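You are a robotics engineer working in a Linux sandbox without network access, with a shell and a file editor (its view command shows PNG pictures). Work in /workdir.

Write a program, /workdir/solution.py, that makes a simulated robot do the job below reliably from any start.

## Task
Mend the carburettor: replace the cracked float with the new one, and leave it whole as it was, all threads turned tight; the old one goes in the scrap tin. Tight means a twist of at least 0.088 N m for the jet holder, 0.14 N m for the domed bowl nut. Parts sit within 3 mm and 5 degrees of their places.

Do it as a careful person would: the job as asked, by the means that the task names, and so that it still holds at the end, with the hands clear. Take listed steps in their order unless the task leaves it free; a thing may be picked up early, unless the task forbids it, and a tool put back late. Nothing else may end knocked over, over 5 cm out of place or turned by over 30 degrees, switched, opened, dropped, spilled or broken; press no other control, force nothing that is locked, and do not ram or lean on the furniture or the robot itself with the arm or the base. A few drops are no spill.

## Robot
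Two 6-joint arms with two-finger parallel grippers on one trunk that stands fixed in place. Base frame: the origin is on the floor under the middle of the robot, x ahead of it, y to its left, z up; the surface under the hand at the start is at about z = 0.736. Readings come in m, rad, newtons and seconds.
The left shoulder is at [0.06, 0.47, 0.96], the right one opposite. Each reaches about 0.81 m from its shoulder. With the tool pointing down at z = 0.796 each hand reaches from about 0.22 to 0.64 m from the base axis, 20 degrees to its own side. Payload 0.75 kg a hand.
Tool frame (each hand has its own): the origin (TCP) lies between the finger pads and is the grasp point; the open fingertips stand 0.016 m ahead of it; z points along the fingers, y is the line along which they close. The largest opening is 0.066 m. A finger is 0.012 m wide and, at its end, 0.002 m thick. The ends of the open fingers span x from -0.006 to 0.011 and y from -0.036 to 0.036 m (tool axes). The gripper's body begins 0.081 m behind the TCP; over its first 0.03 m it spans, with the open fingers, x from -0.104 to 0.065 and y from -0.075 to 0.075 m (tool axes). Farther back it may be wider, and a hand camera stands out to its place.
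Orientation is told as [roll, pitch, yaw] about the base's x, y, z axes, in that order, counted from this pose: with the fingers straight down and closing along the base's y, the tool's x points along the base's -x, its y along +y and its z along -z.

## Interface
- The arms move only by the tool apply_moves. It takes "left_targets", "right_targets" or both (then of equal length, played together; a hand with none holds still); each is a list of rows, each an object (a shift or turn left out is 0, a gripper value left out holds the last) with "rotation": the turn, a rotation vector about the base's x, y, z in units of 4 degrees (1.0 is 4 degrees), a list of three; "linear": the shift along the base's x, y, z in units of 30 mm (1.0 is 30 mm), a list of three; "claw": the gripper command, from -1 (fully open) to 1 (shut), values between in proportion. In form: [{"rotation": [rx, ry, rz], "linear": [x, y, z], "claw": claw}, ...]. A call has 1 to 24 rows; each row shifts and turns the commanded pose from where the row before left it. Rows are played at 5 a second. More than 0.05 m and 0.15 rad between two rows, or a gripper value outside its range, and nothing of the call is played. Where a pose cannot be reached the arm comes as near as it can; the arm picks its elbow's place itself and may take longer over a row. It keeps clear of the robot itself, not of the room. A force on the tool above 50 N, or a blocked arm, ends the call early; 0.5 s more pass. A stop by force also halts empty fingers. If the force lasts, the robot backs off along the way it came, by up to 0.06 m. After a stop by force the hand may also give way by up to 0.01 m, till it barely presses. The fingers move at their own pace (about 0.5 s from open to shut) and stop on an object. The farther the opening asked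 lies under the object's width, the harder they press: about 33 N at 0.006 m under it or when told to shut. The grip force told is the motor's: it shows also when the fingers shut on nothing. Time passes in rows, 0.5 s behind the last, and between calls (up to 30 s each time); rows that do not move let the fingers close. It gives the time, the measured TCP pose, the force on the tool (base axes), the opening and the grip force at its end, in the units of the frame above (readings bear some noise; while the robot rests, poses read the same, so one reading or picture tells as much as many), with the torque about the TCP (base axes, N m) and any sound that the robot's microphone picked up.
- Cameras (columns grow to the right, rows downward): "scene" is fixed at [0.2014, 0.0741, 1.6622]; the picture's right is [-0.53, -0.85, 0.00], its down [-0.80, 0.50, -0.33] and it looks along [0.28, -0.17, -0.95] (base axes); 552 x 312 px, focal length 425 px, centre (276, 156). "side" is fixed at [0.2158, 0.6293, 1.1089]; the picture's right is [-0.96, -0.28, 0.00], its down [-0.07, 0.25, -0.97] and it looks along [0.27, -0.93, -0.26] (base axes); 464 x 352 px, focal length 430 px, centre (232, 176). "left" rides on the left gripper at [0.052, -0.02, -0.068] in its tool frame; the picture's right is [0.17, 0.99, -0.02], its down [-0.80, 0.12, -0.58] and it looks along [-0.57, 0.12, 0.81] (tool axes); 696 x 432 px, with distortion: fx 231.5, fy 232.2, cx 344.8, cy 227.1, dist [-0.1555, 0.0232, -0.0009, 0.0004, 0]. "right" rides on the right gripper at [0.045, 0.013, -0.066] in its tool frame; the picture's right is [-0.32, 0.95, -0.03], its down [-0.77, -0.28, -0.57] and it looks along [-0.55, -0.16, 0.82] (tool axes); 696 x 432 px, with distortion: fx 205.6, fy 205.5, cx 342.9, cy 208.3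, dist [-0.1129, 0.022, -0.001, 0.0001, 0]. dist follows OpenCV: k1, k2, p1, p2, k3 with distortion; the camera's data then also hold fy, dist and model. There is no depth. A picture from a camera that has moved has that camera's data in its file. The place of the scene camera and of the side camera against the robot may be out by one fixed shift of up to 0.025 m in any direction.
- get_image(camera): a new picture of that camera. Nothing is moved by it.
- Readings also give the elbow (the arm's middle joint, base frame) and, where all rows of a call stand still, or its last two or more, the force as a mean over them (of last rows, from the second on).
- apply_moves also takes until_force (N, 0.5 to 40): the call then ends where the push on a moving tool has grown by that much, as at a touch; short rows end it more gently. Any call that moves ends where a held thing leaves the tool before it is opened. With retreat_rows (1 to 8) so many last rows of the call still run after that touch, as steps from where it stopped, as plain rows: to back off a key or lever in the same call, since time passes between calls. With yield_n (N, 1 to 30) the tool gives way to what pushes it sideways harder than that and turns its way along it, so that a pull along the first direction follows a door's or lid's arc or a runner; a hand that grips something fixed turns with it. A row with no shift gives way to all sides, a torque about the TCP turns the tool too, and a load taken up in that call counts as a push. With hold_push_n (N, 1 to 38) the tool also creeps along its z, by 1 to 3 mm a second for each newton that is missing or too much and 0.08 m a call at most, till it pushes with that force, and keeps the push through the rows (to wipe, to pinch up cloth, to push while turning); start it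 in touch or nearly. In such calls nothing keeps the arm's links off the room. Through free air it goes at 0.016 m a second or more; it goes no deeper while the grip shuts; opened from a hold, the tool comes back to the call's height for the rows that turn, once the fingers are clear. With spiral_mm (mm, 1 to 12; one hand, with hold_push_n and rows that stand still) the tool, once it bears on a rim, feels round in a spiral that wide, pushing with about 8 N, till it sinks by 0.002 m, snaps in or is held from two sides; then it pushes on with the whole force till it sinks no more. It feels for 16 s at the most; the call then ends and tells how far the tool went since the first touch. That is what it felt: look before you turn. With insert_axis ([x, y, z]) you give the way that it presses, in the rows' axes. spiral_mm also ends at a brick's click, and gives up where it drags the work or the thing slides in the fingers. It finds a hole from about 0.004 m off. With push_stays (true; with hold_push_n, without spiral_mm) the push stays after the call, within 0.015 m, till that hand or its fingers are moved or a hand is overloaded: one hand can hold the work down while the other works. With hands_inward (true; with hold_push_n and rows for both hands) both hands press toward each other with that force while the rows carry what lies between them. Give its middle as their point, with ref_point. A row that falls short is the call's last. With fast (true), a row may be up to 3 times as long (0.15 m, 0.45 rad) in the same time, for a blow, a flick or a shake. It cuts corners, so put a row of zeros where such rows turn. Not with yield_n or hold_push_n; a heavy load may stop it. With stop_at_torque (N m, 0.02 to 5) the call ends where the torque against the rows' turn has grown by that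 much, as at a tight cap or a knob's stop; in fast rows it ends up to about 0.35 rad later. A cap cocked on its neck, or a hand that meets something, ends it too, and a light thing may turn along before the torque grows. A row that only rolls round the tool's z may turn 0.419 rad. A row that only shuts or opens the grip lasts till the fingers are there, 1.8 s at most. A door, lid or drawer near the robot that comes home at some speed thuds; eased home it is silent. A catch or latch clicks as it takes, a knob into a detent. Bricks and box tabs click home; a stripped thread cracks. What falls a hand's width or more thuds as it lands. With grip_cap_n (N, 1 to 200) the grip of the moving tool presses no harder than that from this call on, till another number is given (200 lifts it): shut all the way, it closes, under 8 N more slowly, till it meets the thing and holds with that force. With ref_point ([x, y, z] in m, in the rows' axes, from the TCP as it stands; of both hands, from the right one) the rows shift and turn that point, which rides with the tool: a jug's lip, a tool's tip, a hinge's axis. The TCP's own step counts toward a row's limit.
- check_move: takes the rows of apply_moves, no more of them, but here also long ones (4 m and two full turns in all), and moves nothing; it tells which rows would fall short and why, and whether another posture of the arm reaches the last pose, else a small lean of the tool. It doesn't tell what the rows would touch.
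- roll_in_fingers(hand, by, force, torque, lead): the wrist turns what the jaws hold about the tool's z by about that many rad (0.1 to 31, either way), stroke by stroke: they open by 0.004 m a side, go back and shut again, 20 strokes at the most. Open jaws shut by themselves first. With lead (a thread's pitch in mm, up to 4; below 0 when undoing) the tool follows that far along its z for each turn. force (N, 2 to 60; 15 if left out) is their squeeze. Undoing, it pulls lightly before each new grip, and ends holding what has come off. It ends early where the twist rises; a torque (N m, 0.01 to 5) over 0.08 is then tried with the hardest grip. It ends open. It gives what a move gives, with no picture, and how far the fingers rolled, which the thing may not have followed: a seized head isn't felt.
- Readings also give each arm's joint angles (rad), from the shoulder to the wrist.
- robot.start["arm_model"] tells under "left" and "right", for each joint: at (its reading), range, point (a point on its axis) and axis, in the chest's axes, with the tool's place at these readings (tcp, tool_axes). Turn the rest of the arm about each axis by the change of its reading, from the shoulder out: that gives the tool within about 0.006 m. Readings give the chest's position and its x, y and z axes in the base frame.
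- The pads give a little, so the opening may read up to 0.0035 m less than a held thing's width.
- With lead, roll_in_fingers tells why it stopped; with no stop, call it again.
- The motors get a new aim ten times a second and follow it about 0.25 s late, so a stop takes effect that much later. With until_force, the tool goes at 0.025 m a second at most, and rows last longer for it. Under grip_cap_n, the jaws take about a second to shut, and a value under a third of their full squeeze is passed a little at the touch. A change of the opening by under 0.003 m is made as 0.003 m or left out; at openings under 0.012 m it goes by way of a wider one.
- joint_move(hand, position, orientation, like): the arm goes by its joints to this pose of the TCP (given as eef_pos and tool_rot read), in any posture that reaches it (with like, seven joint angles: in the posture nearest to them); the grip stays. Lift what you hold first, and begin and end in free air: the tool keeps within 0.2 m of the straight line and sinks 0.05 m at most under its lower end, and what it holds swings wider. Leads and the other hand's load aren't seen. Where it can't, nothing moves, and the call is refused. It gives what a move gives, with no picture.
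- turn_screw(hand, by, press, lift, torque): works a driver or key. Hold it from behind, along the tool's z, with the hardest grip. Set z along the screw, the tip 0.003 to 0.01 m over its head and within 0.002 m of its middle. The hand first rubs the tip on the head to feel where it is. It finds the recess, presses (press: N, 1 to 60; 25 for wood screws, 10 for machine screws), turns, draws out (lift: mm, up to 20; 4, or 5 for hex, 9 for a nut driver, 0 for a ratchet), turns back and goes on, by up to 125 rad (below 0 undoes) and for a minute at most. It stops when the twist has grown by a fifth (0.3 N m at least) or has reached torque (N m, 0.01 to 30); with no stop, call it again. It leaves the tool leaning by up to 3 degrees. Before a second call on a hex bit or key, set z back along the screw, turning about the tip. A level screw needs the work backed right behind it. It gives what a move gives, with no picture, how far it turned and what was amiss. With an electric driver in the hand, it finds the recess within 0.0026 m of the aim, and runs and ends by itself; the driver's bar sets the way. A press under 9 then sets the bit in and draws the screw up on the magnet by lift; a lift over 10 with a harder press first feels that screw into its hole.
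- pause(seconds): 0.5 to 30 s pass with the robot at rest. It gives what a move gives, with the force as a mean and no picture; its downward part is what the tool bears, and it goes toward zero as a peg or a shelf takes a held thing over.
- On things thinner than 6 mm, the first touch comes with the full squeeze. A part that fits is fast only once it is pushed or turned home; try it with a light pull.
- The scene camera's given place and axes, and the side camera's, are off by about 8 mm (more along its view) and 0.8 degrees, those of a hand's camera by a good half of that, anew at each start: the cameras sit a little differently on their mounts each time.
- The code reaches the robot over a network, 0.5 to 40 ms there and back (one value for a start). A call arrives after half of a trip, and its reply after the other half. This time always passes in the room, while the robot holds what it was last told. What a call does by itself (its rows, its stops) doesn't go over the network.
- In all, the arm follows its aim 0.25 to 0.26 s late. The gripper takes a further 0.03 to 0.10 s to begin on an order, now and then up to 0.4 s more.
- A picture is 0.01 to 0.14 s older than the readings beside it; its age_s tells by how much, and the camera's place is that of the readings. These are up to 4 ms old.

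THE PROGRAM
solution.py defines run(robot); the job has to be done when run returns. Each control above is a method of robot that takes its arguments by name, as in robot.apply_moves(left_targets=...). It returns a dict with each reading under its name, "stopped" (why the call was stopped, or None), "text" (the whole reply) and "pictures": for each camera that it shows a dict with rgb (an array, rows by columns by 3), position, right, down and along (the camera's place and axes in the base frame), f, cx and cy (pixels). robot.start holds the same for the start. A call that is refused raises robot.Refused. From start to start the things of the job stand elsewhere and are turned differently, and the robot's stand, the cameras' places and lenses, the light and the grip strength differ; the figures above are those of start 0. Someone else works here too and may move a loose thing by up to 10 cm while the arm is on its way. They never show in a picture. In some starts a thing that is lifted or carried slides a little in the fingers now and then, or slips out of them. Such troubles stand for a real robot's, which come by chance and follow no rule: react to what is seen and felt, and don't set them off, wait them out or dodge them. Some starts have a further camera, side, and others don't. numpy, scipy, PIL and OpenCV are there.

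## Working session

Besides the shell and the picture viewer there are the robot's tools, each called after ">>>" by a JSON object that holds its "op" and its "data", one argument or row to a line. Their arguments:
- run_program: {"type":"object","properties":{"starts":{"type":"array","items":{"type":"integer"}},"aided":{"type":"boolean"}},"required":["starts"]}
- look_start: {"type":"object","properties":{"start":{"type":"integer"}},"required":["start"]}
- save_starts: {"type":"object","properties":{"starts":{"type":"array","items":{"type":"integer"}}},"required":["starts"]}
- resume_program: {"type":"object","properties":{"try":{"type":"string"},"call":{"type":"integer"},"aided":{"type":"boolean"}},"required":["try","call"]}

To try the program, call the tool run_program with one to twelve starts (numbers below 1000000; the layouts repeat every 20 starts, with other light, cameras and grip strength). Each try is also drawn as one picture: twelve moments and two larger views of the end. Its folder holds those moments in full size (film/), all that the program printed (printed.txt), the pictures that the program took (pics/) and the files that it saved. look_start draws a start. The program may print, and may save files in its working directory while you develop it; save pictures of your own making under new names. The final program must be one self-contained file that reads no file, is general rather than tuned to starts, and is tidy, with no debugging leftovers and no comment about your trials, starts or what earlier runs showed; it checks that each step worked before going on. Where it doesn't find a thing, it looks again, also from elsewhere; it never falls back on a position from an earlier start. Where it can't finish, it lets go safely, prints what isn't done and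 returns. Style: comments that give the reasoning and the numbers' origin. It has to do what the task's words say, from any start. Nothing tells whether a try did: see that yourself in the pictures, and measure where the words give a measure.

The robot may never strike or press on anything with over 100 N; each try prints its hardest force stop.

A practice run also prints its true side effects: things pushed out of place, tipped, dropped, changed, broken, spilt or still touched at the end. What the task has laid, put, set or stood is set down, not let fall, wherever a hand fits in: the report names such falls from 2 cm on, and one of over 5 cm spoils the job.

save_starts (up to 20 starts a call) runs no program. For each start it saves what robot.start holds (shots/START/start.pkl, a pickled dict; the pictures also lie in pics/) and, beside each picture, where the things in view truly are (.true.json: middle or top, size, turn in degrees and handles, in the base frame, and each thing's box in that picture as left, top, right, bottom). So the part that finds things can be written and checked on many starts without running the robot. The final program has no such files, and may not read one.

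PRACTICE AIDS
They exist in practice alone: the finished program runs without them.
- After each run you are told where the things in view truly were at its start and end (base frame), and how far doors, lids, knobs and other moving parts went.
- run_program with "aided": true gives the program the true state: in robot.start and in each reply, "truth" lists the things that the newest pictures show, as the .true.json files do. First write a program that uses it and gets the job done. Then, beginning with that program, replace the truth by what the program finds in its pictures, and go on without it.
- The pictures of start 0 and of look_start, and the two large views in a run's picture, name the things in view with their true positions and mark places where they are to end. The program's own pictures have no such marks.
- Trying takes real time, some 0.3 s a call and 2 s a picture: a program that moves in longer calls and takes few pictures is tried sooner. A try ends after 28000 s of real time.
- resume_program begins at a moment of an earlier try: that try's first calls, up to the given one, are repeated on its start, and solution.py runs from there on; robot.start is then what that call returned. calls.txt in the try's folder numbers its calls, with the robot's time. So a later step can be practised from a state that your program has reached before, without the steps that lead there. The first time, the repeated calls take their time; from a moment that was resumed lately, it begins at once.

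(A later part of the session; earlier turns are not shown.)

```bash
cd /workdir && sed -n 262,560p src/60_job.py
```

```text
    def sight_fallen(self, views, part, centre, radius):
        """Score, place and axis of a part that may lie on any face, searched in tiles of 3 cm."""
        views, found = [self.hide_body(view, 0.7) for view in views], []
        images = [measure(view, part.rims[0][1]) for view in views]
        tiles = level_grid(centre[:2] - radius, centre[:2] + radius + 0.001, 0.03, 0).reshape(-1, 3)
        ways, step = (12, 0.0012) if radius else (24, 0.0005)
        for axis, level, tile in itertools.product(part.ways_to_lie(ways), self.levels(), tiles):
            grid = level_grid(tile[:2] - 0.015, tile[:2] + 0.015, step, level)
            places = grid.reshape(-1, 3)
            fits = np.mean([[outline(view, image, solid, places).reshape(grid.shape[:2])
                             for view, image in zip(views, images)] for solid in part.solids(axis)], axis=0)
            # The views may disagree on the place by 2 mm, which must not count against the shape.
            scores = (0.85 * ndimage.maximum_filter(fits, (1, 9, 9)) + 0.15 * fits).mean(0).ravel()
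            scores += 0.04 * (axis[2] > 0) - self.doubts(part, places)
            found.append((scores.max(), places[scores.argmax()], axis))
        DEV.note("fallen", *max(found, key=lambda f: f[0]), "upright", max(f[0] for f in found if f[2][2] > 0), "else", max([0] + [f[0] for f in found if f[2] @ max(found, key=lambda f: f[0])[2] < 0.7]))  #dev
        return max(found, key=lambda option: option[0])

    def examine(self, arm, part, near):
        """Look at a place from three sides, as closely as there is room for, and note how the part lies there."""
        views = []
        for spin in (2.0, -2.0, 0.0):
            R = arm.attitude(near, spin)
            for height in np.linspace(2 * part.radius + 0.015, 0.18, 7):
                place = arm.within_reach(near + UP * height + arm.stand_back(R, height, 0.02), R, 0.45)
                if self.clearance(arm, part, place - UP * part.hold, R, FULL_OPENING) > 0.012:
                    self.travel(arm, place, R, FULL_OPENING)
                    views.append(arm.look())
                    break
        score, place, axis = self.sight_fallen(views, part, near, 0) if views else (0, None, None)
        if score > 0.45:
            part.place, part.axis, part.on = place, axis, "table"
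        return score > 0.45

    def look_for(self, arm, part, lean, upset=False):
        """Find a loose part 10 cm round its last place (farther from the later vantages); gives the view or None."""
        for view, offset in self.vantages(arm, part.place, arm.attitude(part.place, 0.0, lean)):
            for radius in (0.015, 0.13):
                score, place = self.sight(view, part, part.place + offset * (radius > 0.1), radius, self.levels())
                if score > (0.7 if radius > 0.1 else 0.62):
                    part.place, part.axis, part.on = place, UP, "table"
                    if upset and part.falls:        # from afar, a fallen part can pass for an upright one
                        self.examine(arm, part, place)
                    return view
            score, place, _ = self.sight_fallen([view], part, part.place + offset, 0.12)
            if score > 0.55 and self.examine(arm, part, place):
                return view
        return None

    def look_in_hand(self, arm, part):
        """A part may have slid along the pads as they shut or on the way: steer by where it is now."""
        view = arm.look(with_load=True)
        places, scores = search([view], part.held, arm.p, 0.006, 0.0006)
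        scores[np.abs((places - arm.p) @ arm.R[:, 1]) > 0.0015] = 0
        if scores.max() > 0.5:
            part.place = fit([view], part.held, places[scores.argmax()], [0.002, 0.002, 1e-5, 0.0002], 0.0012)[0]
            DEV.note("in hand", (part.place - arm.p) @ arm.R * 1e3, scores.max(), arm.point * 1e3)  #dev
            arm.carry(part)

    def lies_in_tin(self, view, part):
        view.hidden = view.hidden | cover(view, [part.place + circles([(part.radius, 0), (part.radius, part.height)])])
        score, tin, yaw = find_tin([view], np.r_[part.place[:2], self.table], 0.13, TIN_SIZE * self.mm)
        DEV.note("in tin", float(score), (tin - part.place) * 1e3)  #dev
        return score > 0.25 and outside(part.place, tin, yaw, TIN_SIZE * self.mm) < -part.radius / 2

    def track_down(self, arm, part, lean, upset):
        """See where a part has got to. A doubtful match on the stud counts only if the table shows none."""
        at_stud = norm((part.place - self.foot) * LEVEL) < 0.03
        score, place = self.inspect(self.main, part) if at_stud else (0, None)
        view = None if part.home or score > 0.72 else self.look_for(arm, part, lean, upset)
        if view and part.name == "cracked float" and self.lies_in_tin(view, part):
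            part.on = "tin"
        elif not view and score > 0.55:
            part.place, part.on = place, "stud"
            self.locate_body(self.main)
            if part.small and norm((place - self.foot) * LEVEL) > 0.007:
                # It lies beside the stud, where the bowl's dome is some 3 mm lower.
                part.place, part.on, part.home = place - 0.003 * UP, "body", False
        elif not view:
            raise Trouble("the %s cannot be found" % part.name)

    def locate_tin(self, arm, part, lean):
        for _ in range(3):
            for view, _ in self.vantages(arm, self.tin, self.stance(arm, part, self.tin, lean)[1]):
                score, tin, _ = find_tin([view], self.tin, 0.13, TIN_SIZE * self.mm)
                DEV.note("tin", float(score), (tin - self.tin) * 1e3)  #dev
                if score > 0.35:
                    break
            else:
                raise Trouble("the scrap tin cannot be found")
            moved, self.tin = norm(tin - self.tin), tin
            if moved < 0.012:
                return

    # ------------------------------------------------------------ moving about

    def withdraw(self):
        """Lift the working hand clear and put both arms to their own sides."""
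        if self.working:
            self.working.glide(self.overhead(self.working, self.working.p, self.working.R), self.working.R)
        for arm in [self.working] if self.working else self.arms:
            self.stand_by(arm)
        self.working = None

    def travel(self, arm, place, R, opening=None):
        """Go to a pose by way of a level that is above everything, and come to rest there."""
        if self.working not in (None, arm):
            self.withdraw()
        self.working = arm
        low = min(place[2], arm.p[2]) < self.table + STUD_TOP * self.mm
        if norm((place - arm.p) * LEVEL) > 0.012 or (low and norm(turn_between(arm.R, R)) > 0.1):
            for waypoint, axes in ((arm.p, arm.R), (place, R)):
                waypoint = self.overhead(arm, waypoint, axes)
                arm.glide(waypoint, axes)
                arm.settle(waypoint, axes, 0.006)
            arm.refresh()
        arm.glide(place, R, pace=0.012)
        arm.settle(place, R, 0.002, 0.004)
        arm.steady(opening=opening)

    def overhead(self, arm, place, R):
        return arm.within_reach(np.r_[place[:2], self.table + NUT_TOP * self.mm + 0.03], R, 0.4)

    def clearance(self, arm, part, place, R, opening):
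        """Least gap between what stands about and the open hand, wrist and forearm, round a part at a place."""
        hand = [corner for corners in finger_solids(opening) for corner in corners]
        hand += itertools.product(np.linspace(-0.104, 0.065, 9), np.linspace(-0.075, 0.075, 8), (-0.081, -0.12, -0.16))
        hand = place + UP * part.hold + (np.array(hand) - UP * TIP) @ R.T
        wrist = place - 0.22 * R[:, 2] + circles([(0.04, -0.03)], 8)
        hand = np.vstack([hand] + [wrist + share * (arm.kin.shoulder - wrist) for share in (0, 0.15, 0.3)])
        paper = ndimage.map_coordinates(self.leaflet, (hand - self.spots[0, 0]).T[:2] / 0.01, order=0, mode="nearest")
        gaps = [np.maximum(norm((hand - at) * LEVEL) - radius, hand[:, 2] - at[2] - height)
                for at, radius, height in self.things(part) if norm((place - at) * LEVEL) > 0.03]
        gaps += [np.where(paper > 0, (hand[:, 2] - self.table - paper) / 2, 1.0),
                 SIDE_LIMIT + 0.13 - np.abs(hand[:, 1]), hand[:, 0] - TRUNK_FRONT]
        return np.min(gaps)

    def strain(self, arm, part, place, R):
        """What speaks against these tool axes, at a place and high over it: a straight elbow or wrist, a near miss."""
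        low, high = postures = [arm.kin.posture(np.r_[place[:2], z] - R[:, 2] * TIP, R)
                                for z in (place[2], self.table + STUD_TOP * self.mm + 0.012 + part.hold)]
        if not all(q is not None and arm.kin.allows(q) and q[2] > 0.25 and q[4] > 0.28 for q in postures):
            return np.inf
        gap = self.clearance(arm, part, place, R, part.opening)
        return 2 * max(0.75 - high[2], 0) + 2 * max(0.45 - low[4], 0) + 30 * max(0.015 - gap, 0) + 300 * max(-gap, 0)

    def stance(self, arm, part, place, lean):
        """The cost and the tool axes of the best way for this arm to hold a part at a place with this lean.
        Scrap may go into the tin a little tilted: at 0.24 rad the float's edge dips by 5 mm."""
        tilts = (0, 0.12, -0.12, 0.24, -0.24) if norm((place - self.tin) * LEVEL) < 0.001 else (0,)
        ways = [(lean + tilt + 1.5 * abs(tilt) + 0.1 * abs(spin), arm.attitude(place, spin, lean + tilt))
                for tilt in tilts for spin in (0, 0.3, -0.3, 0.6, -0.6, 1, -1, 1.5, -1.5, 2, -2, 2.6, -2.6)
                if lean + tilt == 0 or (lean + tilt > 0 and abs(spin) <= 0.6)]
        return min(((cost + self.strain(arm, part, place, R), R) for cost, R in ways), key=lambda way: way[0])

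    def slant(self, arm, part, place, headings, inner, outer):
        """The cost and the tool axes that lean a direction in the tool (inner) nearest to one in the room (outer)."""
        ways = [turn(UP * heading) @ turn([0, lean, 0]) @ FINGERS_DOWN
                for lean in np.linspace(-MOST_LEAN, MOST_LEAN, 7) for heading in headings]
        return min(((np.arccos(0.9999 * outer @ R @ inner) + 0.3 * self.strain(arm, part, place, R), R) for R in ways),
                   key=lambda way: way[0])

    def route(self, part, places):
        """The arm and lean that best serve all these places. Small parts are left to the main arm, held upright."""
        leans = np.radians(np.arange(0, 41, 5)) if not part.small else [0.0]
        arms = self.arms if "float" in part.name else [self.main]
        cost, arm, lean = min(((sum(self.stance(arm, part, place, lean)[0] for place in places), arm, lean)
                               for arm in arms for lean in leans), key=lambda way: way[0] + 0.1 * (way[1] is not self.main))
        DEV.note("route", arm.side, lean, cost)  #dev
        if cost == np.inf:
            raise Trouble("the %s is out of reach" % part.name)
        return arm, lean

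    def free_spots(self, arm, part):
        """Spots with room for a part. First come those at easy reach (0.42 m from the shoulder), near the
        carburettor but clear of trunk and leaflet; the fixed table is liked better than the loose board."""
        need = max(part.radius, part.opening / 2) + 0.022
        free = (self.room > need) & (np.abs(self.spots[..., 1]) < SIDE_LIMIT)
        for at, radius, height in self.things(part):
            free &= norm((self.spots - at) * LEVEL) > need + radius + min(max(height, part.height), 0.04)
        spots = self.spots[free]
        cost = (np.abs(norm((spots - arm.kin.shoulder) * LEVEL) - 0.42) + 0.3 * norm(spots - self.foot)
                + 3 * np.maximum(0.19 - norm(spots - self.foot), 0) + 0.06 * (spots[:, 2] > self.table + 0.004)
                + np.maximum(0.06 - self.room[free], 0)
                + 2 * np.maximum(spots[:, 0] - self.foot[0] - 0.1, 0) + 2 * np.maximum(0.3 - spots[:, 0], 0))
        if not len(spots):
            raise Trouble("there is no free place for the %s" % part.name)
        return spots[np.argsort(cost)][:300]

    def parking_spot(self, arm, part, lean):
        for spot in self.free_spots(arm, part):
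            if self.stance(arm, part, spot, lean)[0] < lean + 0.3:
                return spot
        raise Trouble("no free place for the %s is within reach" % part.name)

    # ------------------------------------------------------------ taking and setting down

    def grip_point(self, part, R, height):
        """Where the fingertips go to hold a part at that height. Nuts stay nearer the axis that they turn on,
        and the thin washer nearer the fingertips' lowest point."""
        back = PAD_MIDDLE * (0.7 if part.turns or not part.hold else 1)
        # A leaning fingertip's lowest corner hangs lower, by its 8 mm half width times the lean.
        return part.place - back * unit(R[:, 0] * LEVEL) + UP * (height + 0.008 * norm(R[:2, 2]))

    def touch_down(self, arm, part, R):
        """Lower the open fingers till they rest beside the part, which tells how high it lies."""
        goal = self.grip_point(part, R, part.rest)
        arm.creep(goal - 0.014 * UP, R, step=0.0015)
        arm.bear(1 if part.hold else 3)
        DEV.st(arm, goal, "touched")  #dev
        if abs(arm.p[2] - goal[2]) > (0.012 if part.on == "table" else 0.006):
            raise Mishap("the fingers did not get round the %s" % part.name)
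        if part.on == "table":
            part.place = part.place + UP * (arm.p[2] - goal[2])

    def rest_round(self, arm, part, R):
        """Bring the fingertips to rest on both sides of a part that is too thin to take from a hover."""
        arm.release(part.width + 0.009)
        for _ in range(5):
            self.touch_down(arm, part, R)
            if part.on == "table":
                self.sight_again(arm, part)
            goal = self.grip_point(part, R, 0)
            miss = (goal - arm.p) @ R
            DEV.note("miss", miss * 1e3)  #dev
            if -0.002 < miss[0] < 0.003 and abs(miss[1]) < 0.002:
                return True
            arm.creep(goal + 0.003 * UP, R, limit=8)
            arm.settle(np.r_[goal[:2], arm.p[2]], R)
        return False

    def hover_round(self, arm, part, R):
        """Bring the fingertips to both sides of a part, at its holding height."""
        arm.release(part.opening)
        if part.on == "table":
            self.touch_down(arm, part, R)
            free = arm.creep(self.grip_point(part, R, part.hold), R, limit=8)
            self.sight_again(arm, part)             # the touch may have dragged the part or the board along
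        else:
            free = arm.creep(self.grip_point(part, R, part.hold), R)
        goal = self.grip_point(part, R, part.hold)
        if free:
            arm.settle(np.r_[goal[:2], max(goal[2], arm.p[2] - 0.001)], R)
            arm.steady()
        else:
            arm.bear(0)
        DEV.st(arm, goal, "pre-grip")  #dev
        return arm.p[2] < goal[2] + 0.003 and norm((arm.p - goal) * LEVEL) < 0.0025

    def grasp(self, arm, part, R):
        """Close on a part from just above it."""
        if not (self.hover_round if part.hold else self.rest_round)(arm, part, R):
            raise Mishap("the fingers did not get round the %s" % part.name)
        arm.grip(part.squeeze)
        DEV.st(arm, part.place, "gripped")  #dev
        if not -0.004 < arm.width - part.width < 0.003:     # the pads give up to 3.5 mm
            raise Mishap("the fingers missed the %s" % part.name)
        arm.carry(part)
        DEV.snap(arm)  #dev

    def rise(self, arm, part):
        """Open, and go straight up till the fingers are clear of the part and the stud."""
        top = max(arm.p[2], part.place[2] + part.height)
        if norm((arm.p - self.foot) * LEVEL) < 0.03:
            top = max(top, self.table + STUD_TOP * self.mm)
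        line, R = arm.tcp + arm.R[:, 2] * TIP, arm.R
        arm.release(max(part.opening, arm.width + 0.008))
        DEV.st(arm, line, "released")  #dev
        arm.creep(arm.within_reach(np.r_[line[:2], top + 0.008], R, 0.25), R, step=0.004, limit=8)

    def let_go(self, arm, part, on):
        """Take the pressure off first, or the opening fingers would drag the part."""
        arm.bear(1)
        part.place, part.on = arm.p.copy(), on
        self.rise(arm, part)

    def set_down(self, arm, part, lean, on):
        DEV.mark("set " + part.name)  #dev
        if on == "tin":
            self.locate_tin(arm, part, lean)
        place = self.tin + UP * TIN_FLOOR * self.mm if on == "tin" else self.parking_spot(arm, part, lean)
        R = self.stance(arm, part, place, lean)[1]
        self.travel(arm, place + UP * (0.035 if on == "tin" else 0.022), R)
        DEV.snap(arm)  #dev
        if arm.creep(place - 0.014 * UP, R):
            raise Trouble("nothing took the %s's weight" % part.name)
        DEV.st(arm, place, "down")  #dev
        self.let_go(arm, part, on)
        DEV.snap(arm)  #dev

    def pick_up(self, arm, part, lean):
        DEV.mark("pick " + part.name)  #dev
        was = part.place
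        if not self.look_for(arm, part, lean) or norm(part.place - was) > 0.02 or part.axis[2] < 1:
            raise Mishap("the %s has been moved" % part.name)
        R = self.stance(arm, part, part.place, lean)[1]
        self.travel(arm, part.place + UP * (part.height + 0.015), R, FULL_OPENING)
        self.sight_again(arm, part)
```

```bash
cd /workdir && cat src/50_parts.py src/40_vision.py
```

```text
# ---------------------------------------------------------------- the carburettor's parts

# Sizes in mm at full scale, measured in the hand cameras; heights count from the carburettor's foot.
# The whole set is some percent larger or smaller at each start: the washer's height tells the factor.
WASHER_MIDDLE, STUD_TOP, NUT_TOP = 136.5, 146, 153.3
TIN_SIZE, TIN_FLOOR, BOARD_SIZE = np.array([105, 95, 25]), 4, np.array([218, 168, 8])

# A rim is (stacked rings as (radius, height), the quality that falls off outward, the arc that is used).
ALL, NEAR, FAR = (-1, 1), (-0.2, 1), (-1, 0.15)
GASKET = [([(29.7, 85)], "dark", NEAR), ([(25.5, 89.5)], "light", NEAR)]
WASHER_EDGE = [([(10.3, -1.5), (10.3, 1.5)], "red", (-0.6, 1))]
STUD_RINGS = [(3, 137), (3, 144), (2.2, 145)]
FLOAT_RINGS = [(22, 0), (22.6, 1.5), (22.6, 15.5), (22, 17)]
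BAFFLE_RINGS = [(18.8, 0), (18.8, 2.5)]
BOWL_RINGS = [(28.5, 0), (27.2, 40), (23.5, 44.5), (19.5, 46.3), (5.8, 50)]
WASHER_RINGS = [(10.3, 0), (10.3, 3)]
NUT_RINGS, JET_RINGS = [(7.4, 0), (7.4, 9.3), (5, 12.8), (1.8, 14.8)], [(8.8, 0), (8.8, 9.3)]
BOWL_HOLE, FLOAT_HOLE = ([(3.3, 50)], "dark", ALL), ([(8.2, 15.3)], "dark", ALL)

# seat: height of the underside when fitted. width: across the gripped faces. squeeze: N (the floats are thin).
# hold: the gripping fingertips' height above the underside. rest: the same where they touch down beside the part
#   (on the baffle's plate; wide open, the lower of the two tips touches a millimetre early).
# turns: of its thread till it is free, give or take one. torque: N m, the task's least figure.
# leeway: how much too high it may read when it has gone home; caught on the way, it stands higher than that.
# rims: what its place is measured by. marks: what tells it from wood, shadows and the other parts, if not the rims.
# held: what shows between the fingers. proof: the least score of its first rim when it sits right on the stud
#   (a washer that hangs askew still scores 0.6).
# falls: how it may lie other than upright. bore: radius of a hole that shows whichever way up it lies.
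PARTS = {
    "domed nut": dict(seat=138, height=15, radius=8, width=14, hold=3, squeeze=20, turns=6.2, torque=0.14,
                      rims=[(NUT_RINGS, "brass", ALL)], marks=[(NUT_RINGS, "brass", ALL), (NUT_RINGS, "any", ALL)]),
    "washer": dict(seat=135, height=3, radius=10.4, width=20.8, hold=0, squeeze=20, leeway=2, proof=0.8, falls="",
                   rims=[(WASHER_RINGS, "red", ALL)], held=[(WASHER_RINGS, "red", NEAR)]),
    "bowl": dict(seat=85, height=50, radius=28.5, width=56, hold=16, rest=1, squeeze=20, falls="side over",
                 rims=[(BOWL_RINGS, "any", ALL), BOWL_HOLE], marks=[(BOWL_RINGS[1:], "grey", ALL), BOWL_HOLE],
                 held=[BOWL_HOLE], leeway=3.5),
    "jet holder": dict(seat=117.5, height=9.3, radius=9.6, width=16.8, hold=3.5, squeeze=20, turns=4, torque=0.088,
                       rims=[(JET_RINGS, "brass", ALL)],
                       marks=[(JET_RINGS, "brass", ALL), (JET_RINGS, "any", ALL), ([(5, 9.3)], "any", ALL)]),
    "baffle": dict(seat=107.5, height=10, radius=18.8, width=15.5, hold=4.5, rest=2.5, squeeze=20, falls="over",
                   rims=[(BAFFLE_RINGS, "any", ALL), (BAFFLE_RINGS, "grey", ALL)], bore=5.2,
                   marks=[(BAFFLE_RINGS, "grey", ALL), ([(5.2, 10)], "any", ALL)],
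                   held=[(BAFFLE_RINGS, "dark", (0.7, 1))]),
    "cracked float": dict(seat=88.5, height=17, radius=22.6, width=45.2, hold=8, rest=1, squeeze=8,
                          rims=[(FLOAT_RINGS, "any", ALL), FLOAT_HOLE]),
    "new float": dict(seat=88.5, height=17, radius=22.6, width=45.2, hold=8, rest=1, squeeze=8,
                      rims=[(FLOAT_RINGS[2:], "light", ALL), FLOAT_HOLE], held=[FLOAT_HOLE]),
}


def scaled(rims, mm):
    return [(np.array(rings) * mm, quality, facing) for rings, quality, facing in rims]


class Part:
    """A part in metres; place is the middle of its underside, on what holds it, home whether it is refitted."""

    def __init__(self, name, mm, seat, height, radius, width, hold, squeeze, rims,
                 marks=(), held=(), falls="side", bore=0, rest=0, turns=0, torque=0, leeway=3, proof=0.55):
        self.name, self.squeeze, self.turns, self.torque, self.proof = name, squeeze, turns, torque, proof
        self.seat, self.height, self.radius, self.width = seat * mm, height * mm, radius * mm, width * mm
        self.hold, self.rest, self.leeway, self.small = hold * mm, rest * mm, leeway * mm, hold < 5
        self.rims, self.marks, self.held = scaled(rims, mm), scaled(marks or rims, mm), scaled(held, mm)
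        self.shape = np.array(FLOAT_RINGS) * mm if "float" in name else self.rims[0][0]
        self.falls, self.bore = falls, bore * mm
        self.opening = min(self.width + 0.014, FULL_OPENING)
        self.place, self.axis, self.on, self.home = None, UP, "stud", False

    def ways_to_lie(self, count):
        """Where its own top may point after a fall: up, down, or count level directions."""
        return [UP] + [-UP] * ("over" in self.falls) + list(circles([(1, 0)], count)) * ("side" in self.falls)

    def middle(self, axis):
        return UP * (self.height if axis[2] else self.width) / 2

    def solids(self, axis):
        """Corners of its outline and of its bore's upper edge, about the point that it lies on."""
        corners = circles(self.shape, 24) - UP * self.height / 2
        corners = self.middle(axis) + corners @ turn(np.cross(UP, axis) * np.pi / 2).T * (axis[2] or 1)
        return [corners] + [circles([(self.bore, self.height)])] * bool(self.bore)

# ---------------------------------------------------------------- finding things

# Slices through a finger, measured in the hand camera: z, least x, greatest x, thickness.
FINGER = [(0.0155, -0.003, 0.009, 0.005), (0.0, -0.008, 0.014, 0.016), (-0.02, -0.014, 0.019, 0.030),
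          (-0.04, -0.020, 0.024, 0.040), (-0.06, -0.026, 0.026, 0.045)]


def tint(view, a, b):
    """Log ratio of two colour channels: it does not change with the light's strength."""
    return np.log((view.rgb[..., a] + np.float32(12)) / (view.rgb[..., b] + np.float32(12)))


def contrasts(rgb):
    """Log brightness and two tints; the tints count more, because shadows do not change them."""
    red, green, blue = np.moveaxis(np.log(rgb + np.float32(12)), 2, 0)
    return np.dstack([green, 2.5 * (red - green), 2.5 * (blue - green)])


def sample(image, pixels):
    pixels = np.asarray(pixels, np.float32)
    return cv2.remap(image, pixels, None, cv2.INTER_LINEAR, borderValue=(np.nan,) * 4)


def laid(views, images, grid):
    """The views' mean of some measure over a grid of points, and how many views see each point."""
    layers = np.array([sample(np.where(v.hidden, np.float32(np.nan), i), v.project(grid)) for v, i in zip(views, images)])
    seen = np.isfinite(layers).sum(0)
    return (np.nansum(layers, 0) / np.maximum(seen, 1)).astype(np.float32), seen


def ring_mean(image, inner, outer):
    reach = np.arange(-int(outer), int(outer) + 1)
    radius = np.hypot(reach[:, None], reach)
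    kernel = ((radius >= inner) & (radius <= outer)).astype(np.float32)
    return cv2.filter2D(image, -1, kernel / kernel.sum())


def find_carburettor(views, table):
    """The washer's place: a warm spot (brass, red) amid bare steel, 0.137 m above a blue foot."""
    step, low, high = 0.002, (0.2, -0.35), (0.62, 0.35)
    warmth = [tint(view, 0, 2) for view in views]
    blue, _ = laid(views, [np.clip(-w / 0.25, 0, 1) for w in warmth], level_grid(low, high, step, table + 0.01))
    best = (-1, None)
    for z in table + np.arange(0.119, 0.156, 0.006):
        grid = level_grid(low, high, step, z)
        warm, seen = laid(views, [np.clip(w, 0.1, 1.0) for w in warmth], grid)
        spot = np.maximum(ring_mean(warm, 0, 0.009 / step) - ring_mean(warm, 0.015 / step, 0.022 / step), 0)
        score = spot * np.minimum(ring_mean(blue, 0.02 / step, 0.05 / step) / 0.1, 1) * (seen >= 3)
        if score.max() > best[0]:
            best = score.max(), grid.reshape(-1, 3)[score.argmax()]
            DEV.score(score)  #dev
    return best


def best_rectangle(image, grid, allowed, size, weight):
    """Score, centre and yaw of the rectangle that fits a plan best; weight is told the distance outside its sides."""
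    step, best = grid[1, 0, 0] - grid[0, 0, 0], (-1, None, 0)
    reach = step * int((norm(size) / 2 + 0.012) / step)
    cells = level_grid((-reach, -reach), (reach + step / 2,) * 2, step, 0)
    for yaw in np.radians(np.arange(0, 180, 3)):
        kernel = weight(outside(cells, 0, yaw, size))
        score = np.where(allowed, cv2.filter2D(image, -1, kernel / np.abs(kernel).sum()), -1)
        if score.max() > best[0]:
            best = score.max(), grid.reshape(-1, 3)[score.argmax()], yaw
    return best


def outside(points, centre, yaw, size):
    """How far points lie outside a rectangle (negative within)."""
    return (np.abs((points - centre) @ turn(UP * yaw)) - size / 2)[..., :2].max(-1)


def find_tin(views, centre, radius, size):
    """Score (up to 1), centre and yaw of the red rectangle within radius of centre."""
    redness = [tint(view, 0, 1) for view in views]
    wood = np.percentile(np.hstack([red[~view.hidden][::20] for red, view in zip(redness, views)]), 65)
    grid, found = level_grid(centre[:2] - radius - 0.08, centre[:2] + radius + 0.08, 0.002, centre[2]), []
    # Most of a picture is wood. The tin's tint is 0.4 above the wood's, or half of that where it glares.
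    for margin in (0.1, 0.2):
        images = [np.clip(2 * (red - np.float32(wood)) / margin - 2, -1, 1) for red in redness]
        # Under the tin, the pictures are red both at the foot's and at the rim's height.
        red = np.minimum(laid(views, images, grid)[0], laid(views, images, grid + UP * size[2])[0])
        found.append(best_rectangle(red, grid, norm(grid - centre) <= radius, size,
                                    lambda beyond: np.where(beyond < 0, 1.0, -0.5 * (beyond < 0.01))))
    DEV.tins(found)  #dev
    return max(found, key=lambda option: option[0])


class Plan:
    """The table seen from straight above, pieced together from one hand's views."""

    STEP = 0.002

    def __init__(self, views, level):
        self.views, self.grid = views, level_grid((0.1, -0.75), (0.7, 0.75), self.STEP, level)
        layers = np.sort([sample(np.where(view.hidden[..., None], np.float32(np.nan), view.rgb),
                                 view.project(self.grid)) for view in views], axis=0)
        # A brightish one of the views at each point is free of the arm's moving shadow.
        rgb = np.take_along_axis(layers, np.isfinite(layers).sum(0, keepdims=True) * 3 // 5, 0)[0]
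        self.colour = contrasts(cv2.medianBlur(np.nan_to_num(rgb).astype(np.uint8), 7))     # without the planks' seams

    def board(self, near, size):
        """Centre, yaw and size of the parts board, found by its outline."""
        outline = np.minimum(norm(cv2.morphologyEx(self.colour, cv2.MORPH_GRADIENT, np.ones((3, 3)))) / 0.16, 1)
        _, centre, yaw = best_rectangle(outline, self.grid, norm(self.grid - near) < 0.2, size,
                                        lambda beyond: np.where(abs(beyond) < 0.003, 1.0, -0.3 * (abs(beyond) < 0.012)))
        return centre, yaw, size

    def room(self):
        """Points of the table, a centimetre apart, and how far each is from its edge and from all that is not wood."""
        # The top is where the views agree on the grain; the 17 cells of that test reach past its edge.
        agreed = blur(np.sort(grain(self.views, self.grid)[2], axis=0)[-2] > 0.45, 4) > 0.5
        regions = ndimage.label(ndimage.binary_erosion(agreed, iterations=12))[0]
        largest = regions == np.bincount(regions[regions > 0]).argmax()
        top = cv2.fillConvexPoly(np.zeros(largest.shape, np.uint8), cv2.convexHull(cv2.findNonZero(np.uint8(largest))), 1)
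        odd = blur(self.colour, 2) - np.median(self.colour[largest], axis=0)
        wood = (top > 0) & (odd[..., 0] < 0.4) & (norm(odd[..., 1:]) < 0.3)
        room = ndimage.distance_transform_edt(np.pad(wood, 1))[1:-1, 1:-1] * self.STEP
        return self.grid[::5, ::5], room[::5, ::5]


def circles(rings, count=36):
    """Points of level circles given as (radius, height)."""
    angle = np.arange(count) * 2 * np.pi / count
    return np.vstack([np.c_[r * np.cos(angle), r * np.sin(angle), np.full(count, h)] for r, h in rings])


def cover(view, solids):
    """Mask of what convex solids, given by their corners, hide in a view."""
    mask = np.zeros(view.rgb.shape[:2], np.uint8)
    for corners in solids:
        pixels = view.project(corners)
        pixels = pixels[pixels[:, 0] > -999].round().astype(np.int32)
        if len(pixels) > 2:
            cv2.fillConvexPoly(mask, cv2.convexHull(pixels), 1)
    return mask > 0


def finger_solids(width):
    """The two fingers in the tool frame, as short pieces because the lens bends straight edges."""
    slices = [np.array([(x, side * (width / 2 + y), z) for x in (x0, x1) for y in (-0.0005, thick)])
              for side in (-1, 1) for z, x0, x1, thick in FINGER]
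    return [np.vstack(slices[n:n + 2]) for n in range(len(slices)) if (n + 1) % len(FINGER)]


def measure(view, quality):
    """A picture of one quality, scaled so that a clear edge is a step of about 1."""
    red, green, blue = np.moveaxis(np.log(blur(view.rgb, 0.6) + 12), 2, 0)
    image = {"red": lambda: (red - green) / 0.3,
             "brass": lambda: ((red + green) / 2 - blue) / 0.4,
             "not red": lambda: (2 * green - red - blue) / 0.6,
             "grey": lambda: (blue - red) / 0.2,
             "light": lambda: blue / 0.4,
             "dark": lambda: -red / 0.4,
             "any": lambda: contrasts(blur(view.rgb, 0.6)) / 0.4}[quality]()
    image[view.hidden] = np.nan
    return image


ROUND = circles([(1, 0)], 48)


def silhouette(view, centres, rings, facing):
    """For solids of stacked rings at these centres: the outline's points and whether each one is used.

    facing is the range of the cosine between a point's outward direction and the way to the camera.
    """
    radius, height = np.transpose(rings)
    to_camera = view.C - centres
    toward = to_camera @ ROUND.T
    growth = to_camera[:, 2, None, None] / (to_camera[:, 2, None, None] - height)
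    ring = np.argmax(growth * radius - (growth - 1) * toward[:, :, None], axis=2)
    points = centres[:, None] + radius[ring][:, :, None] * ROUND + height[ring][:, :, None] * UP
    cosine = toward / (norm(to_camera[:, :2])[:, None] + 1e-9)
    return points, (cosine >= facing[0]) & (cosine <= facing[1])


def search(views, rims, centre, radius, step=0.0012):
    """Places within radius of centre, and how well the rims fit the pictures there (0 to 1)."""
    places = level_grid(centre[:2] - radius, centre[:2] + radius, step, centre[2]).reshape(-1, 3)
    places = places[norm(places - centre) <= radius]
    total, count = np.zeros((2, len(places)))
    for view, (rings, quality, facing) in itertools.product(views, rims):
        image = measure(view, quality)
        for some in np.array_split(np.arange(len(places)), len(places) // 8000 + 1):
            points, used = silhouette(view, places[some], rings, facing)
            points, used, outward = points[:, ::2], used[:, ::2], ROUND[::2] * 1.2 * step
            fall = sample(image, view.project(points - outward)) - sample(image, view.project(points + outward))
            fall = np.where(used, np.clip(norm(fall) - 0.15 if fall.ndim == 3 else fall, -1, 1), np.nan)
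            total[some] += np.nansum(fall, 1) / np.maximum(used.sum(1), 1)
            count[some] += np.isfinite(fall).sum(1) / np.maximum(used.sum(1), 1)
    return places, total / np.maximum(count, len(rims) * max(0.7, 0.3 * len(views)))


def fit(views, rims, centre, spread, reach=0.003):
    """Move and widen the rims till they lie where the pictures fall off most steeply.

    spread tells how well x, y, z and the radius are known beforehand.
    Gives the centre and the share of the visible outline that lies on an edge.
    """
    images = [[measure(view, quality) for _, quality, _ in rims] for view in views]
    x, spread = np.zeros(4), np.array(spread)
    for narrowing in (1, 0.7, 0.5, 0.35, 0.35):
        rows = []
        for view, pictures in zip(views, images):
            pixel = norm(centre - view.C) / view.K[0, 0]
            span = max(2.5, narrowing * reach / pixel)
            along = np.arange(-span - 1, span + 1.01, 0.125) * pixel
            for (rings, _, facing), image in zip(rims, pictures):
                (points,), (used,) = silhouette(view, (centre + x[:3])[None], rings, facing)
                line = sample(image, view.project(points[:, None] + (x[3] + along)[:, None] * ROUND[:, None]))
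                fall = line[:, :-16] - line[:, 16:]
                fall = norm(fall) if fall.ndim == 3 else fall
                used = used & np.isfinite(fall[:, fall.shape[1] // 2])
                fall = np.nan_to_num(fall)
                edge = along[fall.argmax(1) + 8]
                sight = view.C - points
                J = np.c_[ROUND[:, :2], -np.sum(sight * ROUND, 1) / sight[:, 2], np.ones(len(ROUND))]
                rows.append(np.c_[J / pixel, (edge + J @ x) / pixel, np.clip(fall.max(1) / 0.6, 0, 1),
                                  np.full(len(J), 0.4 * span)][used])
                DEV.rim(view, points[used], ROUND[used], x[3], edge[used], fall.max(1)[used], narrowing)  #dev
        rows = np.vstack(rows)
        J, (seen, strength, tolerance) = rows[:, :4], rows[:, 4:].T
        for _ in range(4):
            weight = (strength / (1 + ((seen - J @ x) / tolerance) ** 2)) ** 2
            x = np.linalg.solve(J.T * weight @ J + np.diag(spread ** -2.0), J.T * weight @ seen)
    DEV.fitted(x)  #dev
    return centre + x[:3], np.sum((np.abs(seen - J @ x) < 1.5) & (strength > 0.4)) / max(len(J), 8)


def pinpoint(views, rims, centre, radius):
    """Score and place of rims that are seen from several sides, with their height unsure by 3 mm."""
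    places, scores = max((search(views, rims, centre + UP * rise, radius) for rise in np.linspace(-0.003, 0.003, 5)),
                         key=lambda found: found[1].max())
    return scores.max(), fit(views, rims, places[scores.argmax()], [0.003, 0.003, 0.003, 0.0003], 0.002)[0]


def outline(view, image, solid, places):
    """How well the outline of a convex solid, given by its corners about a place, fits at each of some close places."""
    middle = solid.mean(0)
    hull = cv2.convexHull(np.float32(view.project(places.mean(0) + solid)))[:, 0]
    way = np.r_[0, norm(np.roll(hull, -1, 0) - hull).cumsum() + 1e-6]
    edge = np.transpose([np.interp(np.arange(32) / 32 * way[-1], way[:-1], part, period=way[-1]) for part in hull.T])
    outward = 1.3 * unit((np.roll(edge, -1, 0) - np.roll(edge, 1, 0))[:, ::-1] * [1, -1] + 1e-9)
    pixels = view.project(places + middle)[:, None] + edge - view.project(places.mean(0) + middle)
    fall = sample(image, pixels - outward) - sample(image, pixels + outward)
    fall = np.clip(norm(fall) - 0.15 if fall.ndim == 3 else fall, -1, 1)
    return np.nansum(fall, 1) / np.maximum(np.isfinite(fall).sum(1), 0.6 * len(edge))
```

```bash
cd /workdir && cat src/30_calib.py; cat build.py; cat ed.py; cat x_drop.py; cat t_abs2.py
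```

```text
# ---------------------------------------------------------------- self-calibration

def feature_tracks(views):
    """View number, point number and undistorted place of SIFT points that three or more views agree on."""
    sift = cv2.SIFT_create(1500, contrastThreshold=0.006, edgeThreshold=12, enable_precise_upscale=True)
    places, looks = [], []
    for view in views:
        grey = cv2.cvtColor(view.rgb, cv2.COLOR_RGB2GRAY)
        keys, descriptors = sift.detectAndCompute(grey, (~view.hidden).astype(np.uint8))
        places.append(view.undistort([key.pt for key in keys]))
        looks.append(np.sqrt(descriptors / descriptors.sum(1, keepdims=True)))
    first = np.cumsum([0] + [len(flat) for flat in places])
    links = []
    for i, j in itertools.combinations(range(len(views)), 2):
        gap = 1 - looks[i] @ looks[j].T
        nearest = np.partition(gap, 1, axis=1)
        a = np.flatnonzero(nearest[:, 0] < 0.62 * nearest[:, 1])      # Lowe's ratio, squared
        b = gap[a].argmin(1)
        if len(a) >= 20:
            _, fits = cv2.findEssentialMat(places[i][a], places[j][b], np.eye(3), cv2.RANSAC, 0.99, 0.004)
            if fits is not None and fits.sum() >= 16:
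                links += zip(first[i] + a[fits[:, 0] > 0], first[j] + b[fits[:, 0] > 0])
    if len(links) < 200:
        raise Trouble("the hand camera shows too little detail to calibrate the arm")
    graph = coo_matrix((np.ones(len(links)), tuple(np.array(links).T)), shape=(first[-1],) * 2)
    track = connected_components(graph, directed=False)[1]
    seen_in = np.repeat(np.arange(len(views)), np.diff(first))
    counts = np.zeros((track.max() + 1, len(views)))
    np.add.at(counts, (track, seen_in), 1)
    keep = ((counts.sum(1) >= 3) & (counts.max(1) == 1))[track]
    return seen_in[keep], np.unique(track[keep], return_inverse=True)[1], np.vstack(places)[keep]


def meet(origins, rays, groups):
    """For each group of rays, the point nearest to all of them."""
    across = np.eye(3) - rays[:, :, None] * rays[:, None, :]
    A, b = np.zeros((groups.max() + 1, 3, 3)) + 1e-9 * np.eye(3), np.zeros((groups.max() + 1, 3, 1))
    np.add.at(A, groups, across)
    np.add.at(b, groups, across @ origins[:, :, None])
    return np.linalg.solve(A, b)[:, :, 0]


class Landmarks:
    """Feature points seen in several views, and what they say about the cameras' poses."""

    def __init__(self, views):
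        self.views = views
        cam, point, flat = feature_tracks(views)
        C, R = np.array([v.C for v in views])[cam], np.array([v.R for v in views])[cam]
        rays = unit(np.einsum("nij,nj->ni", R, np.c_[flat, np.ones(len(flat))]))
        sight = meet(C, rays, point)[point] - C
        # Keep points 0.12 to 0.9 m away whose rays meet within the 6 degrees that the readings may be off.
        odd = (np.sum(unit(sight) * rays, 1) < np.cos(0.1)) | (norm(sight) < 0.12) | (norm(sight) > 0.9)
        keep = np.bincount(point, odd)[point] == 0
        self.cam, self.flat = cam[keep], flat[keep]
        self.point = np.unique(point[keep], return_inverse=True)[1]
        self.X = meet(C[keep], rays[keep], self.point)

    def equations(self, tolerance):
        """Normal equations in each camera's shift and turn, the points eliminated (Schur complement)."""
        views, cam, point, n = self.views, self.cam, self.point, len(self.views)
        C, R = np.array([v.C for v in views])[cam], np.array([v.R for v in views])[cam]
        to_pixels = views[0].K[0, 0] / (1 + 0.25 * np.sum(self.flat ** 2, 1))     # the lens shrinks the rim
        for _ in range(3):                                  # the points follow the cameras first
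            sight = self.X[point] - C
            local = np.einsum("nji,nj->ni", R, sight)
            seen = local[:, :2] / local[:, 2:]
            miss = (seen - self.flat) * to_pixels[:, None]
            weight = 1 / 0.3 / np.hypot(1, norm(miss) / tolerance)                # SIFT is good to 0.3 px
            lens = np.dstack([np.tile(np.eye(2), (len(cam), 1, 1)), -seen])
            JX = lens @ R.transpose(0, 2, 1) * (weight * to_pixels / local[:, 2])[:, None, None]
            JC = np.dstack([-JX, np.cross(JX, sight[:, None])])
            r = (miss * weight[:, None])[:, :, None]
            U, gC = np.zeros((n, 6, 6)), np.zeros((n, 6, 1))
            V, gX = np.zeros((len(self.X), 3, 3)) + 100 * np.eye(3), np.zeros((len(self.X), 3, 1))
            for total, index, A, B in ((U, cam, JC, JC), (gC, cam, JC, r), (V, point, JX, JX), (gX, point, JX, r)):
                np.add.at(total, index, A.transpose(0, 2, 1) @ B)
            self.X = self.X - np.linalg.solve(V, gX)[:, :, 0]
        self.miss = np.median(norm(miss))
        W = np.zeros((len(self.X), n, 6, 3))
        W[point, cam] = JC.transpose(0, 2, 1) @ JX
        W = W.reshape(len(self.X), 6 * n, 3)
        WV = W @ np.linalg.inv(V)
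        return block_diag(*U) - np.tensordot(WV, W, ([0, 2], [0, 2])), gC.ravel() - (WV @ gX).sum(0)[:, 0]


def level_grid(low, high, step, z):
    """Points of a level plane; rows run along x and columns along y."""
    x, y = np.meshgrid(np.arange(low[0], high[0], step), np.arange(low[1], high[1], step), indexing="ij")
    return np.dstack([x, y, np.full_like(x, z)])


def blur(image, sigma):
    return cv2.GaussianBlur(np.asarray(image, np.float32), (0, 0), sigma)


def grain(views, grid):
    """Each view's wood grain laid onto a level grid, the others' mean, and how well the two agree locally."""
    def near(image):
        return cv2.blur(image, (17, 17))

    layers = []
    for view in views:
        pixels = view.project(grid).astype(np.float32)
        shade = np.log(cv2.remap(cv2.cvtColor(view.rgb, cv2.COLOR_RGB2GRAY), pixels, None, cv2.INTER_LINEAR) + 5.0)
        free = cv2.erode(cv2.remap((~view.hidden).astype(np.uint8), pixels, None, cv2.INTER_NEAREST), np.ones((9, 9)))
        fine = (blur(shade, 0.8) - blur(shade, 2.2)) * free          # leaves out the arm's soft shadows
        layers.append(fine / np.sqrt(near(fine * fine) + 1e-6))
    layers = np.array(layers)
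    others = (layers.sum(0) - layers) / np.maximum((layers != 0).sum(0) - 1, 1).astype(np.float32)
    agreement = [near(a * b) / np.sqrt(near(a * a) * near(b * b) + 0.01) * (a != 0) for a, b in zip(layers, others)]
    return layers, others, np.array(agreement)


def grain_equations(views, grid):
    """Normal equations in each camera's shift and turn that bring the table's grain to match."""
    layers, others, agreement = grain(views, grid)
    weights = np.clip((agreement - 0.45) / 0.35, 0, 1) / 5          # about 5 cells share one sample of noise
    used = (weights > 0).sum(0) >= 2
    weights, residuals, J = weights[:, used], layers[:, used], []
    residuals = residuals - (weights * residuals).sum(0) / weights.sum(0)
    for view, other in zip(views, others):
        sight = grid[used] - view.C
        slope = np.dstack(np.gradient(other, grid[1, 0, 0] - grid[0, 0, 0]))[used]
        push = np.c_[slope, -np.sum(slope * sight[:, :2], 1) / sight[:, 2]]
        J.append(-np.c_[push, np.cross(sight, push)])
    weighted = [j * w[:, None] for j, w in zip(J, weights)]
    shared = np.hstack(weighted) / np.sqrt(weights.sum(0))[:, None]
    H = block_diag(*[a.T @ j for a, j in zip(weighted, J)]) - shared.T @ shared
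    return H, np.concatenate([r @ a for a, r in zip(weighted, residuals)])


def calibrate(arm, views):
    """Find the joints' zero offsets, the camera's mount and the table's height from one hand's views.

    The unknowns x are 6 offsets, the mount's shift and turn, the table's height and, for each view,
    a small shift and turn that stand for the readings' noise. Their spreads follow the robot's data.
    Feature points (mostly on the leaflet) tie the views together; the level table gives the vertical.
    """
    n = len(views)
    # The gripper rides with the camera: besides the fingers, it is what stays dark in most views.
    brightness = np.percentile([view.rgb.max(2) for view in views], 60, axis=0)
    gripper = ndimage.binary_dilation(views[0].hidden | (brightness < 0.5 * np.percentile(brightness, 75)), iterations=5)
    for view in views:
        view.hidden = gripper
    spread = np.r_[0.003, 0.02, 0.02, [0.06] * 3, [0.006] * 6, 10, ([2e-4] * 3 + [8e-4] * 3) * n]
    x = np.zeros(len(spread))
    places = np.array([view.C[:2] for view in views])
    corners = places.min(0) - [0.02, 0.15], places.max(0) + [0.28, 0.15]

    def mount(x):
        return arm.mount[0] + x[6:9], turn(x[9:12]) @ arm.mount[1]

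    def cameras(x):
        place, axes = mount(x)
        poses = [(*arm.kin.pose(view.motors + x[:6]), e) for view, e in zip(views, x[13:].reshape(n, 6))]
        return (np.array([p + R @ place + e[:3] for p, R, e in poses]),
                np.array([turn(e[3:]) @ R @ axes for p, R, e in poses]))

    def match(z):
        return np.maximum(grain(views, level_grid(*corners, 0.003, z))[2] - 0.4, 0).sum()

    landmarks = Landmarks(views)
    for sweep in range(26):
        C, R = cameras(x)
        for view, place, axes in zip(views, C, R):
            view.C, view.R = place, axes
        M = np.c_[np.zeros((6 * n, 13)), np.eye(6 * n)]         # how the cameras move with x
        for k in range(12):
            C2, R2 = cameras(x + 1e-5 * (np.arange(len(x)) == k))
            M[:, k] = np.c_[C2 - C, Rotation.from_matrix(R2 @ R.transpose(0, 2, 1)).as_rotvec()].ravel() / 1e-5
        H, g = landmarks.equations(max(0.4, 8 * 0.7 ** sweep))  # the tolerance for outliers narrows
        H, g = M.T @ H @ M + np.diag(spread ** -2.0), g @ M + x / spread ** 2
        if sweep == 12:
            x[12] = max(TABLE_ABOUT + np.arange(-0.036, 0.041, 0.004), key=match)
        if sweep >= 12:
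            M[2::6, 12] = -1                                    # a higher table is the same as lower cameras
            H_table, g_table = grain_equations(views, level_grid(*corners, 0.002, x[12]))
            H, g = H + M.T @ H_table @ M, g + g_table @ M
        x = x - np.linalg.solve(H, g)
        DEV.sweep(sweep, x, H)  #dev
    DEV.calibrated(arm, x, landmarks, H)  #dev
    if landmarks.miss > 0.8:
        raise Trouble("the calibration of the %s arm does not fit its pictures" % arm.side)
    arm.offsets, arm.mount, arm.table = x[:6], mount(x), x[12]
    arm.take(arm.reply)

import sys,glob,re
mode=sys.argv[1]
files=sorted(glob.glob('/workdir/src/*.py'))
s=''.join(open(f).read()+'\n' for f in files)
if mode=='final':
    s=''.join(l for l in s.splitlines(True) if not l.rstrip().endswith('#dev'))
    s=re.sub(r'\n{4,}','\n\n\n',s).rstrip()+'\n'; assert 'DEV' not in s
else:
    for f in sys.argv[2:]:
        if f.endswith('.py'): s+='\n'+open(f).read(); continue
        import pickle,base64,numpy as np
        run,key=(f.split(':')+['state'])[:2]
        d=pickle.load(open(glob.glob('/workdir/runs/%s*/log.pkl'%run)[0],'rb'))['data']; S=dict(d[key]); st=dict(d.get('start0',d['start']))
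        st['pictures']={k:{**p,'rgb':np.zeros((2,2,3),np.uint8)} for k,p in st['pictures'].items()}; S['start']=st
        s+='\nSTATE=%r\n'%base64.b64encode(pickle.dumps(S))
    s=open('/workdir/dev_head.py').read()+s+open('/workdir/dev_tail.py').read()
compile(s,'s','exec'); open('/workdir/solution.py','w').write(s); print(len(s.splitlines()),'lines')
def sub(f,a,b,n=1):
    s=open('/workdir/src/'+f).read(); assert s.count(a)==n,(a,s.count(a)); open('/workdir/src/'+f,'w').write(s.replace(a,b))
def between(f,a,b,new):
    s=open('/workdir/src/'+f).read(); assert s.count(a)==1,a; i=s.index(a); j=s.index(b,i+1) if b else len(s); open('/workdir/src/'+f,'w').write(s[:i]+new+s[j:])
import random as _rnd
_play=Arm.play; _S=dict(job=None,left=None,n=0,rng=None,done=set())
def _play2(arm,steps,opening=None,rest=1,**o):
    job=_S['job']
    if arm.load and job and opening is None and DEV.tag.split()[0] in('put','take','set') and DEV.tag not in _S['done'] and DEV.tag in _S['plan']:
        near=norm((arm.p-job.foot)*LEVEL); h=arm.p[2]-job.table-STUD_TOP*job.mm
        if near<0.04 and 0.001<h<_S['plan'][DEV.tag]:
            _S['done'].add(DEV.tag); DEV.note('DROP',DEV.tag,(arm.p-job.foot)*1e3)
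            arm.robot.apply_moves(**{arm.side+'_targets':[{'claw':1-2*(arm.width+.007)/FULL_OPENING}]})
            arm.robot.apply_moves(**{arm.side+'_targets':[{'claw':1},{'claw':1},{'claw':1}]})
            steps=[]
    return _play(arm,steps,opening,rest,**o)
Arm.play=_play2
_survey=Job.survey
def _survey2(job):
    _survey(job); _S['job']=job; r=_rnd.Random(int(job.foot[0]*1e7))
    tags=['put new float','put baffle','put jet holder','put bowl','put washer','put domed nut']
    _S['plan']={t:r.choice([.008,.008,.025,.05]) for t in tags if r.random()<.75}
    _S['plan'].update({t:.02 for t in ['take washer','take jet holder','take domed nut','take cracked float'] if r.random()<.25}); DEV.note('PLAN',_S['plan'])
Job.survey=_survey2
from t_abs import *
B=BAFFLE_RINGS; N=(.7,1)
C={'baffle':((4,8),(5,7),{'any7':[(B,'any',N)],'any7+grey':[(B,'any',N),(B,'grey',N)],'a+g+d':[(B,'any',N),(B,'grey',N),(B,'dark',N)],'g+d':[(B,'grey',N),(B,'dark',N)]}),
'bowl':((2,10),(3,9),{'FAR':[(BOWL_RINGS,'any',FAR)],'far':[(BOWL_RINGS,'any',(-1,-.3))]}),
'cracked float':((5,),(6,),{'brassN':[(FLOAT_RINGS,'brass',NEAR)],'redN':[(FLOAT_RINGS,'red',NEAR)]})}
res={}
for run,n,foot,mm,V in S:
    V=views(V)
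    for name,(yes,no,opts) in C.items():
        if n not in yes+no: continue
        for k,r in opts.items():
            c=foot+UP*PARTS[name]['seat']*mm; pl,sc=search(V,scaled(r,mm),c,.025)
            res.setdefault((name,k,n,n in yes),[]).append((sc.max(),norm(pl[sc.argmax()]-c)*1e3,max(search(V,scaled(r,mm),c+UP*z,.012)[1].max() for z in(.006,.012,.024))))
for k,v in sorted(res.items()):
    v=np.array(v); print(k,len(v),np.sort(v[:,0])[:4] if k[3] else np.sort(v[:,0])[::-1][:4],'off',v[:,1].max().round(1),'higher',v[:,2].max().round(2))
```

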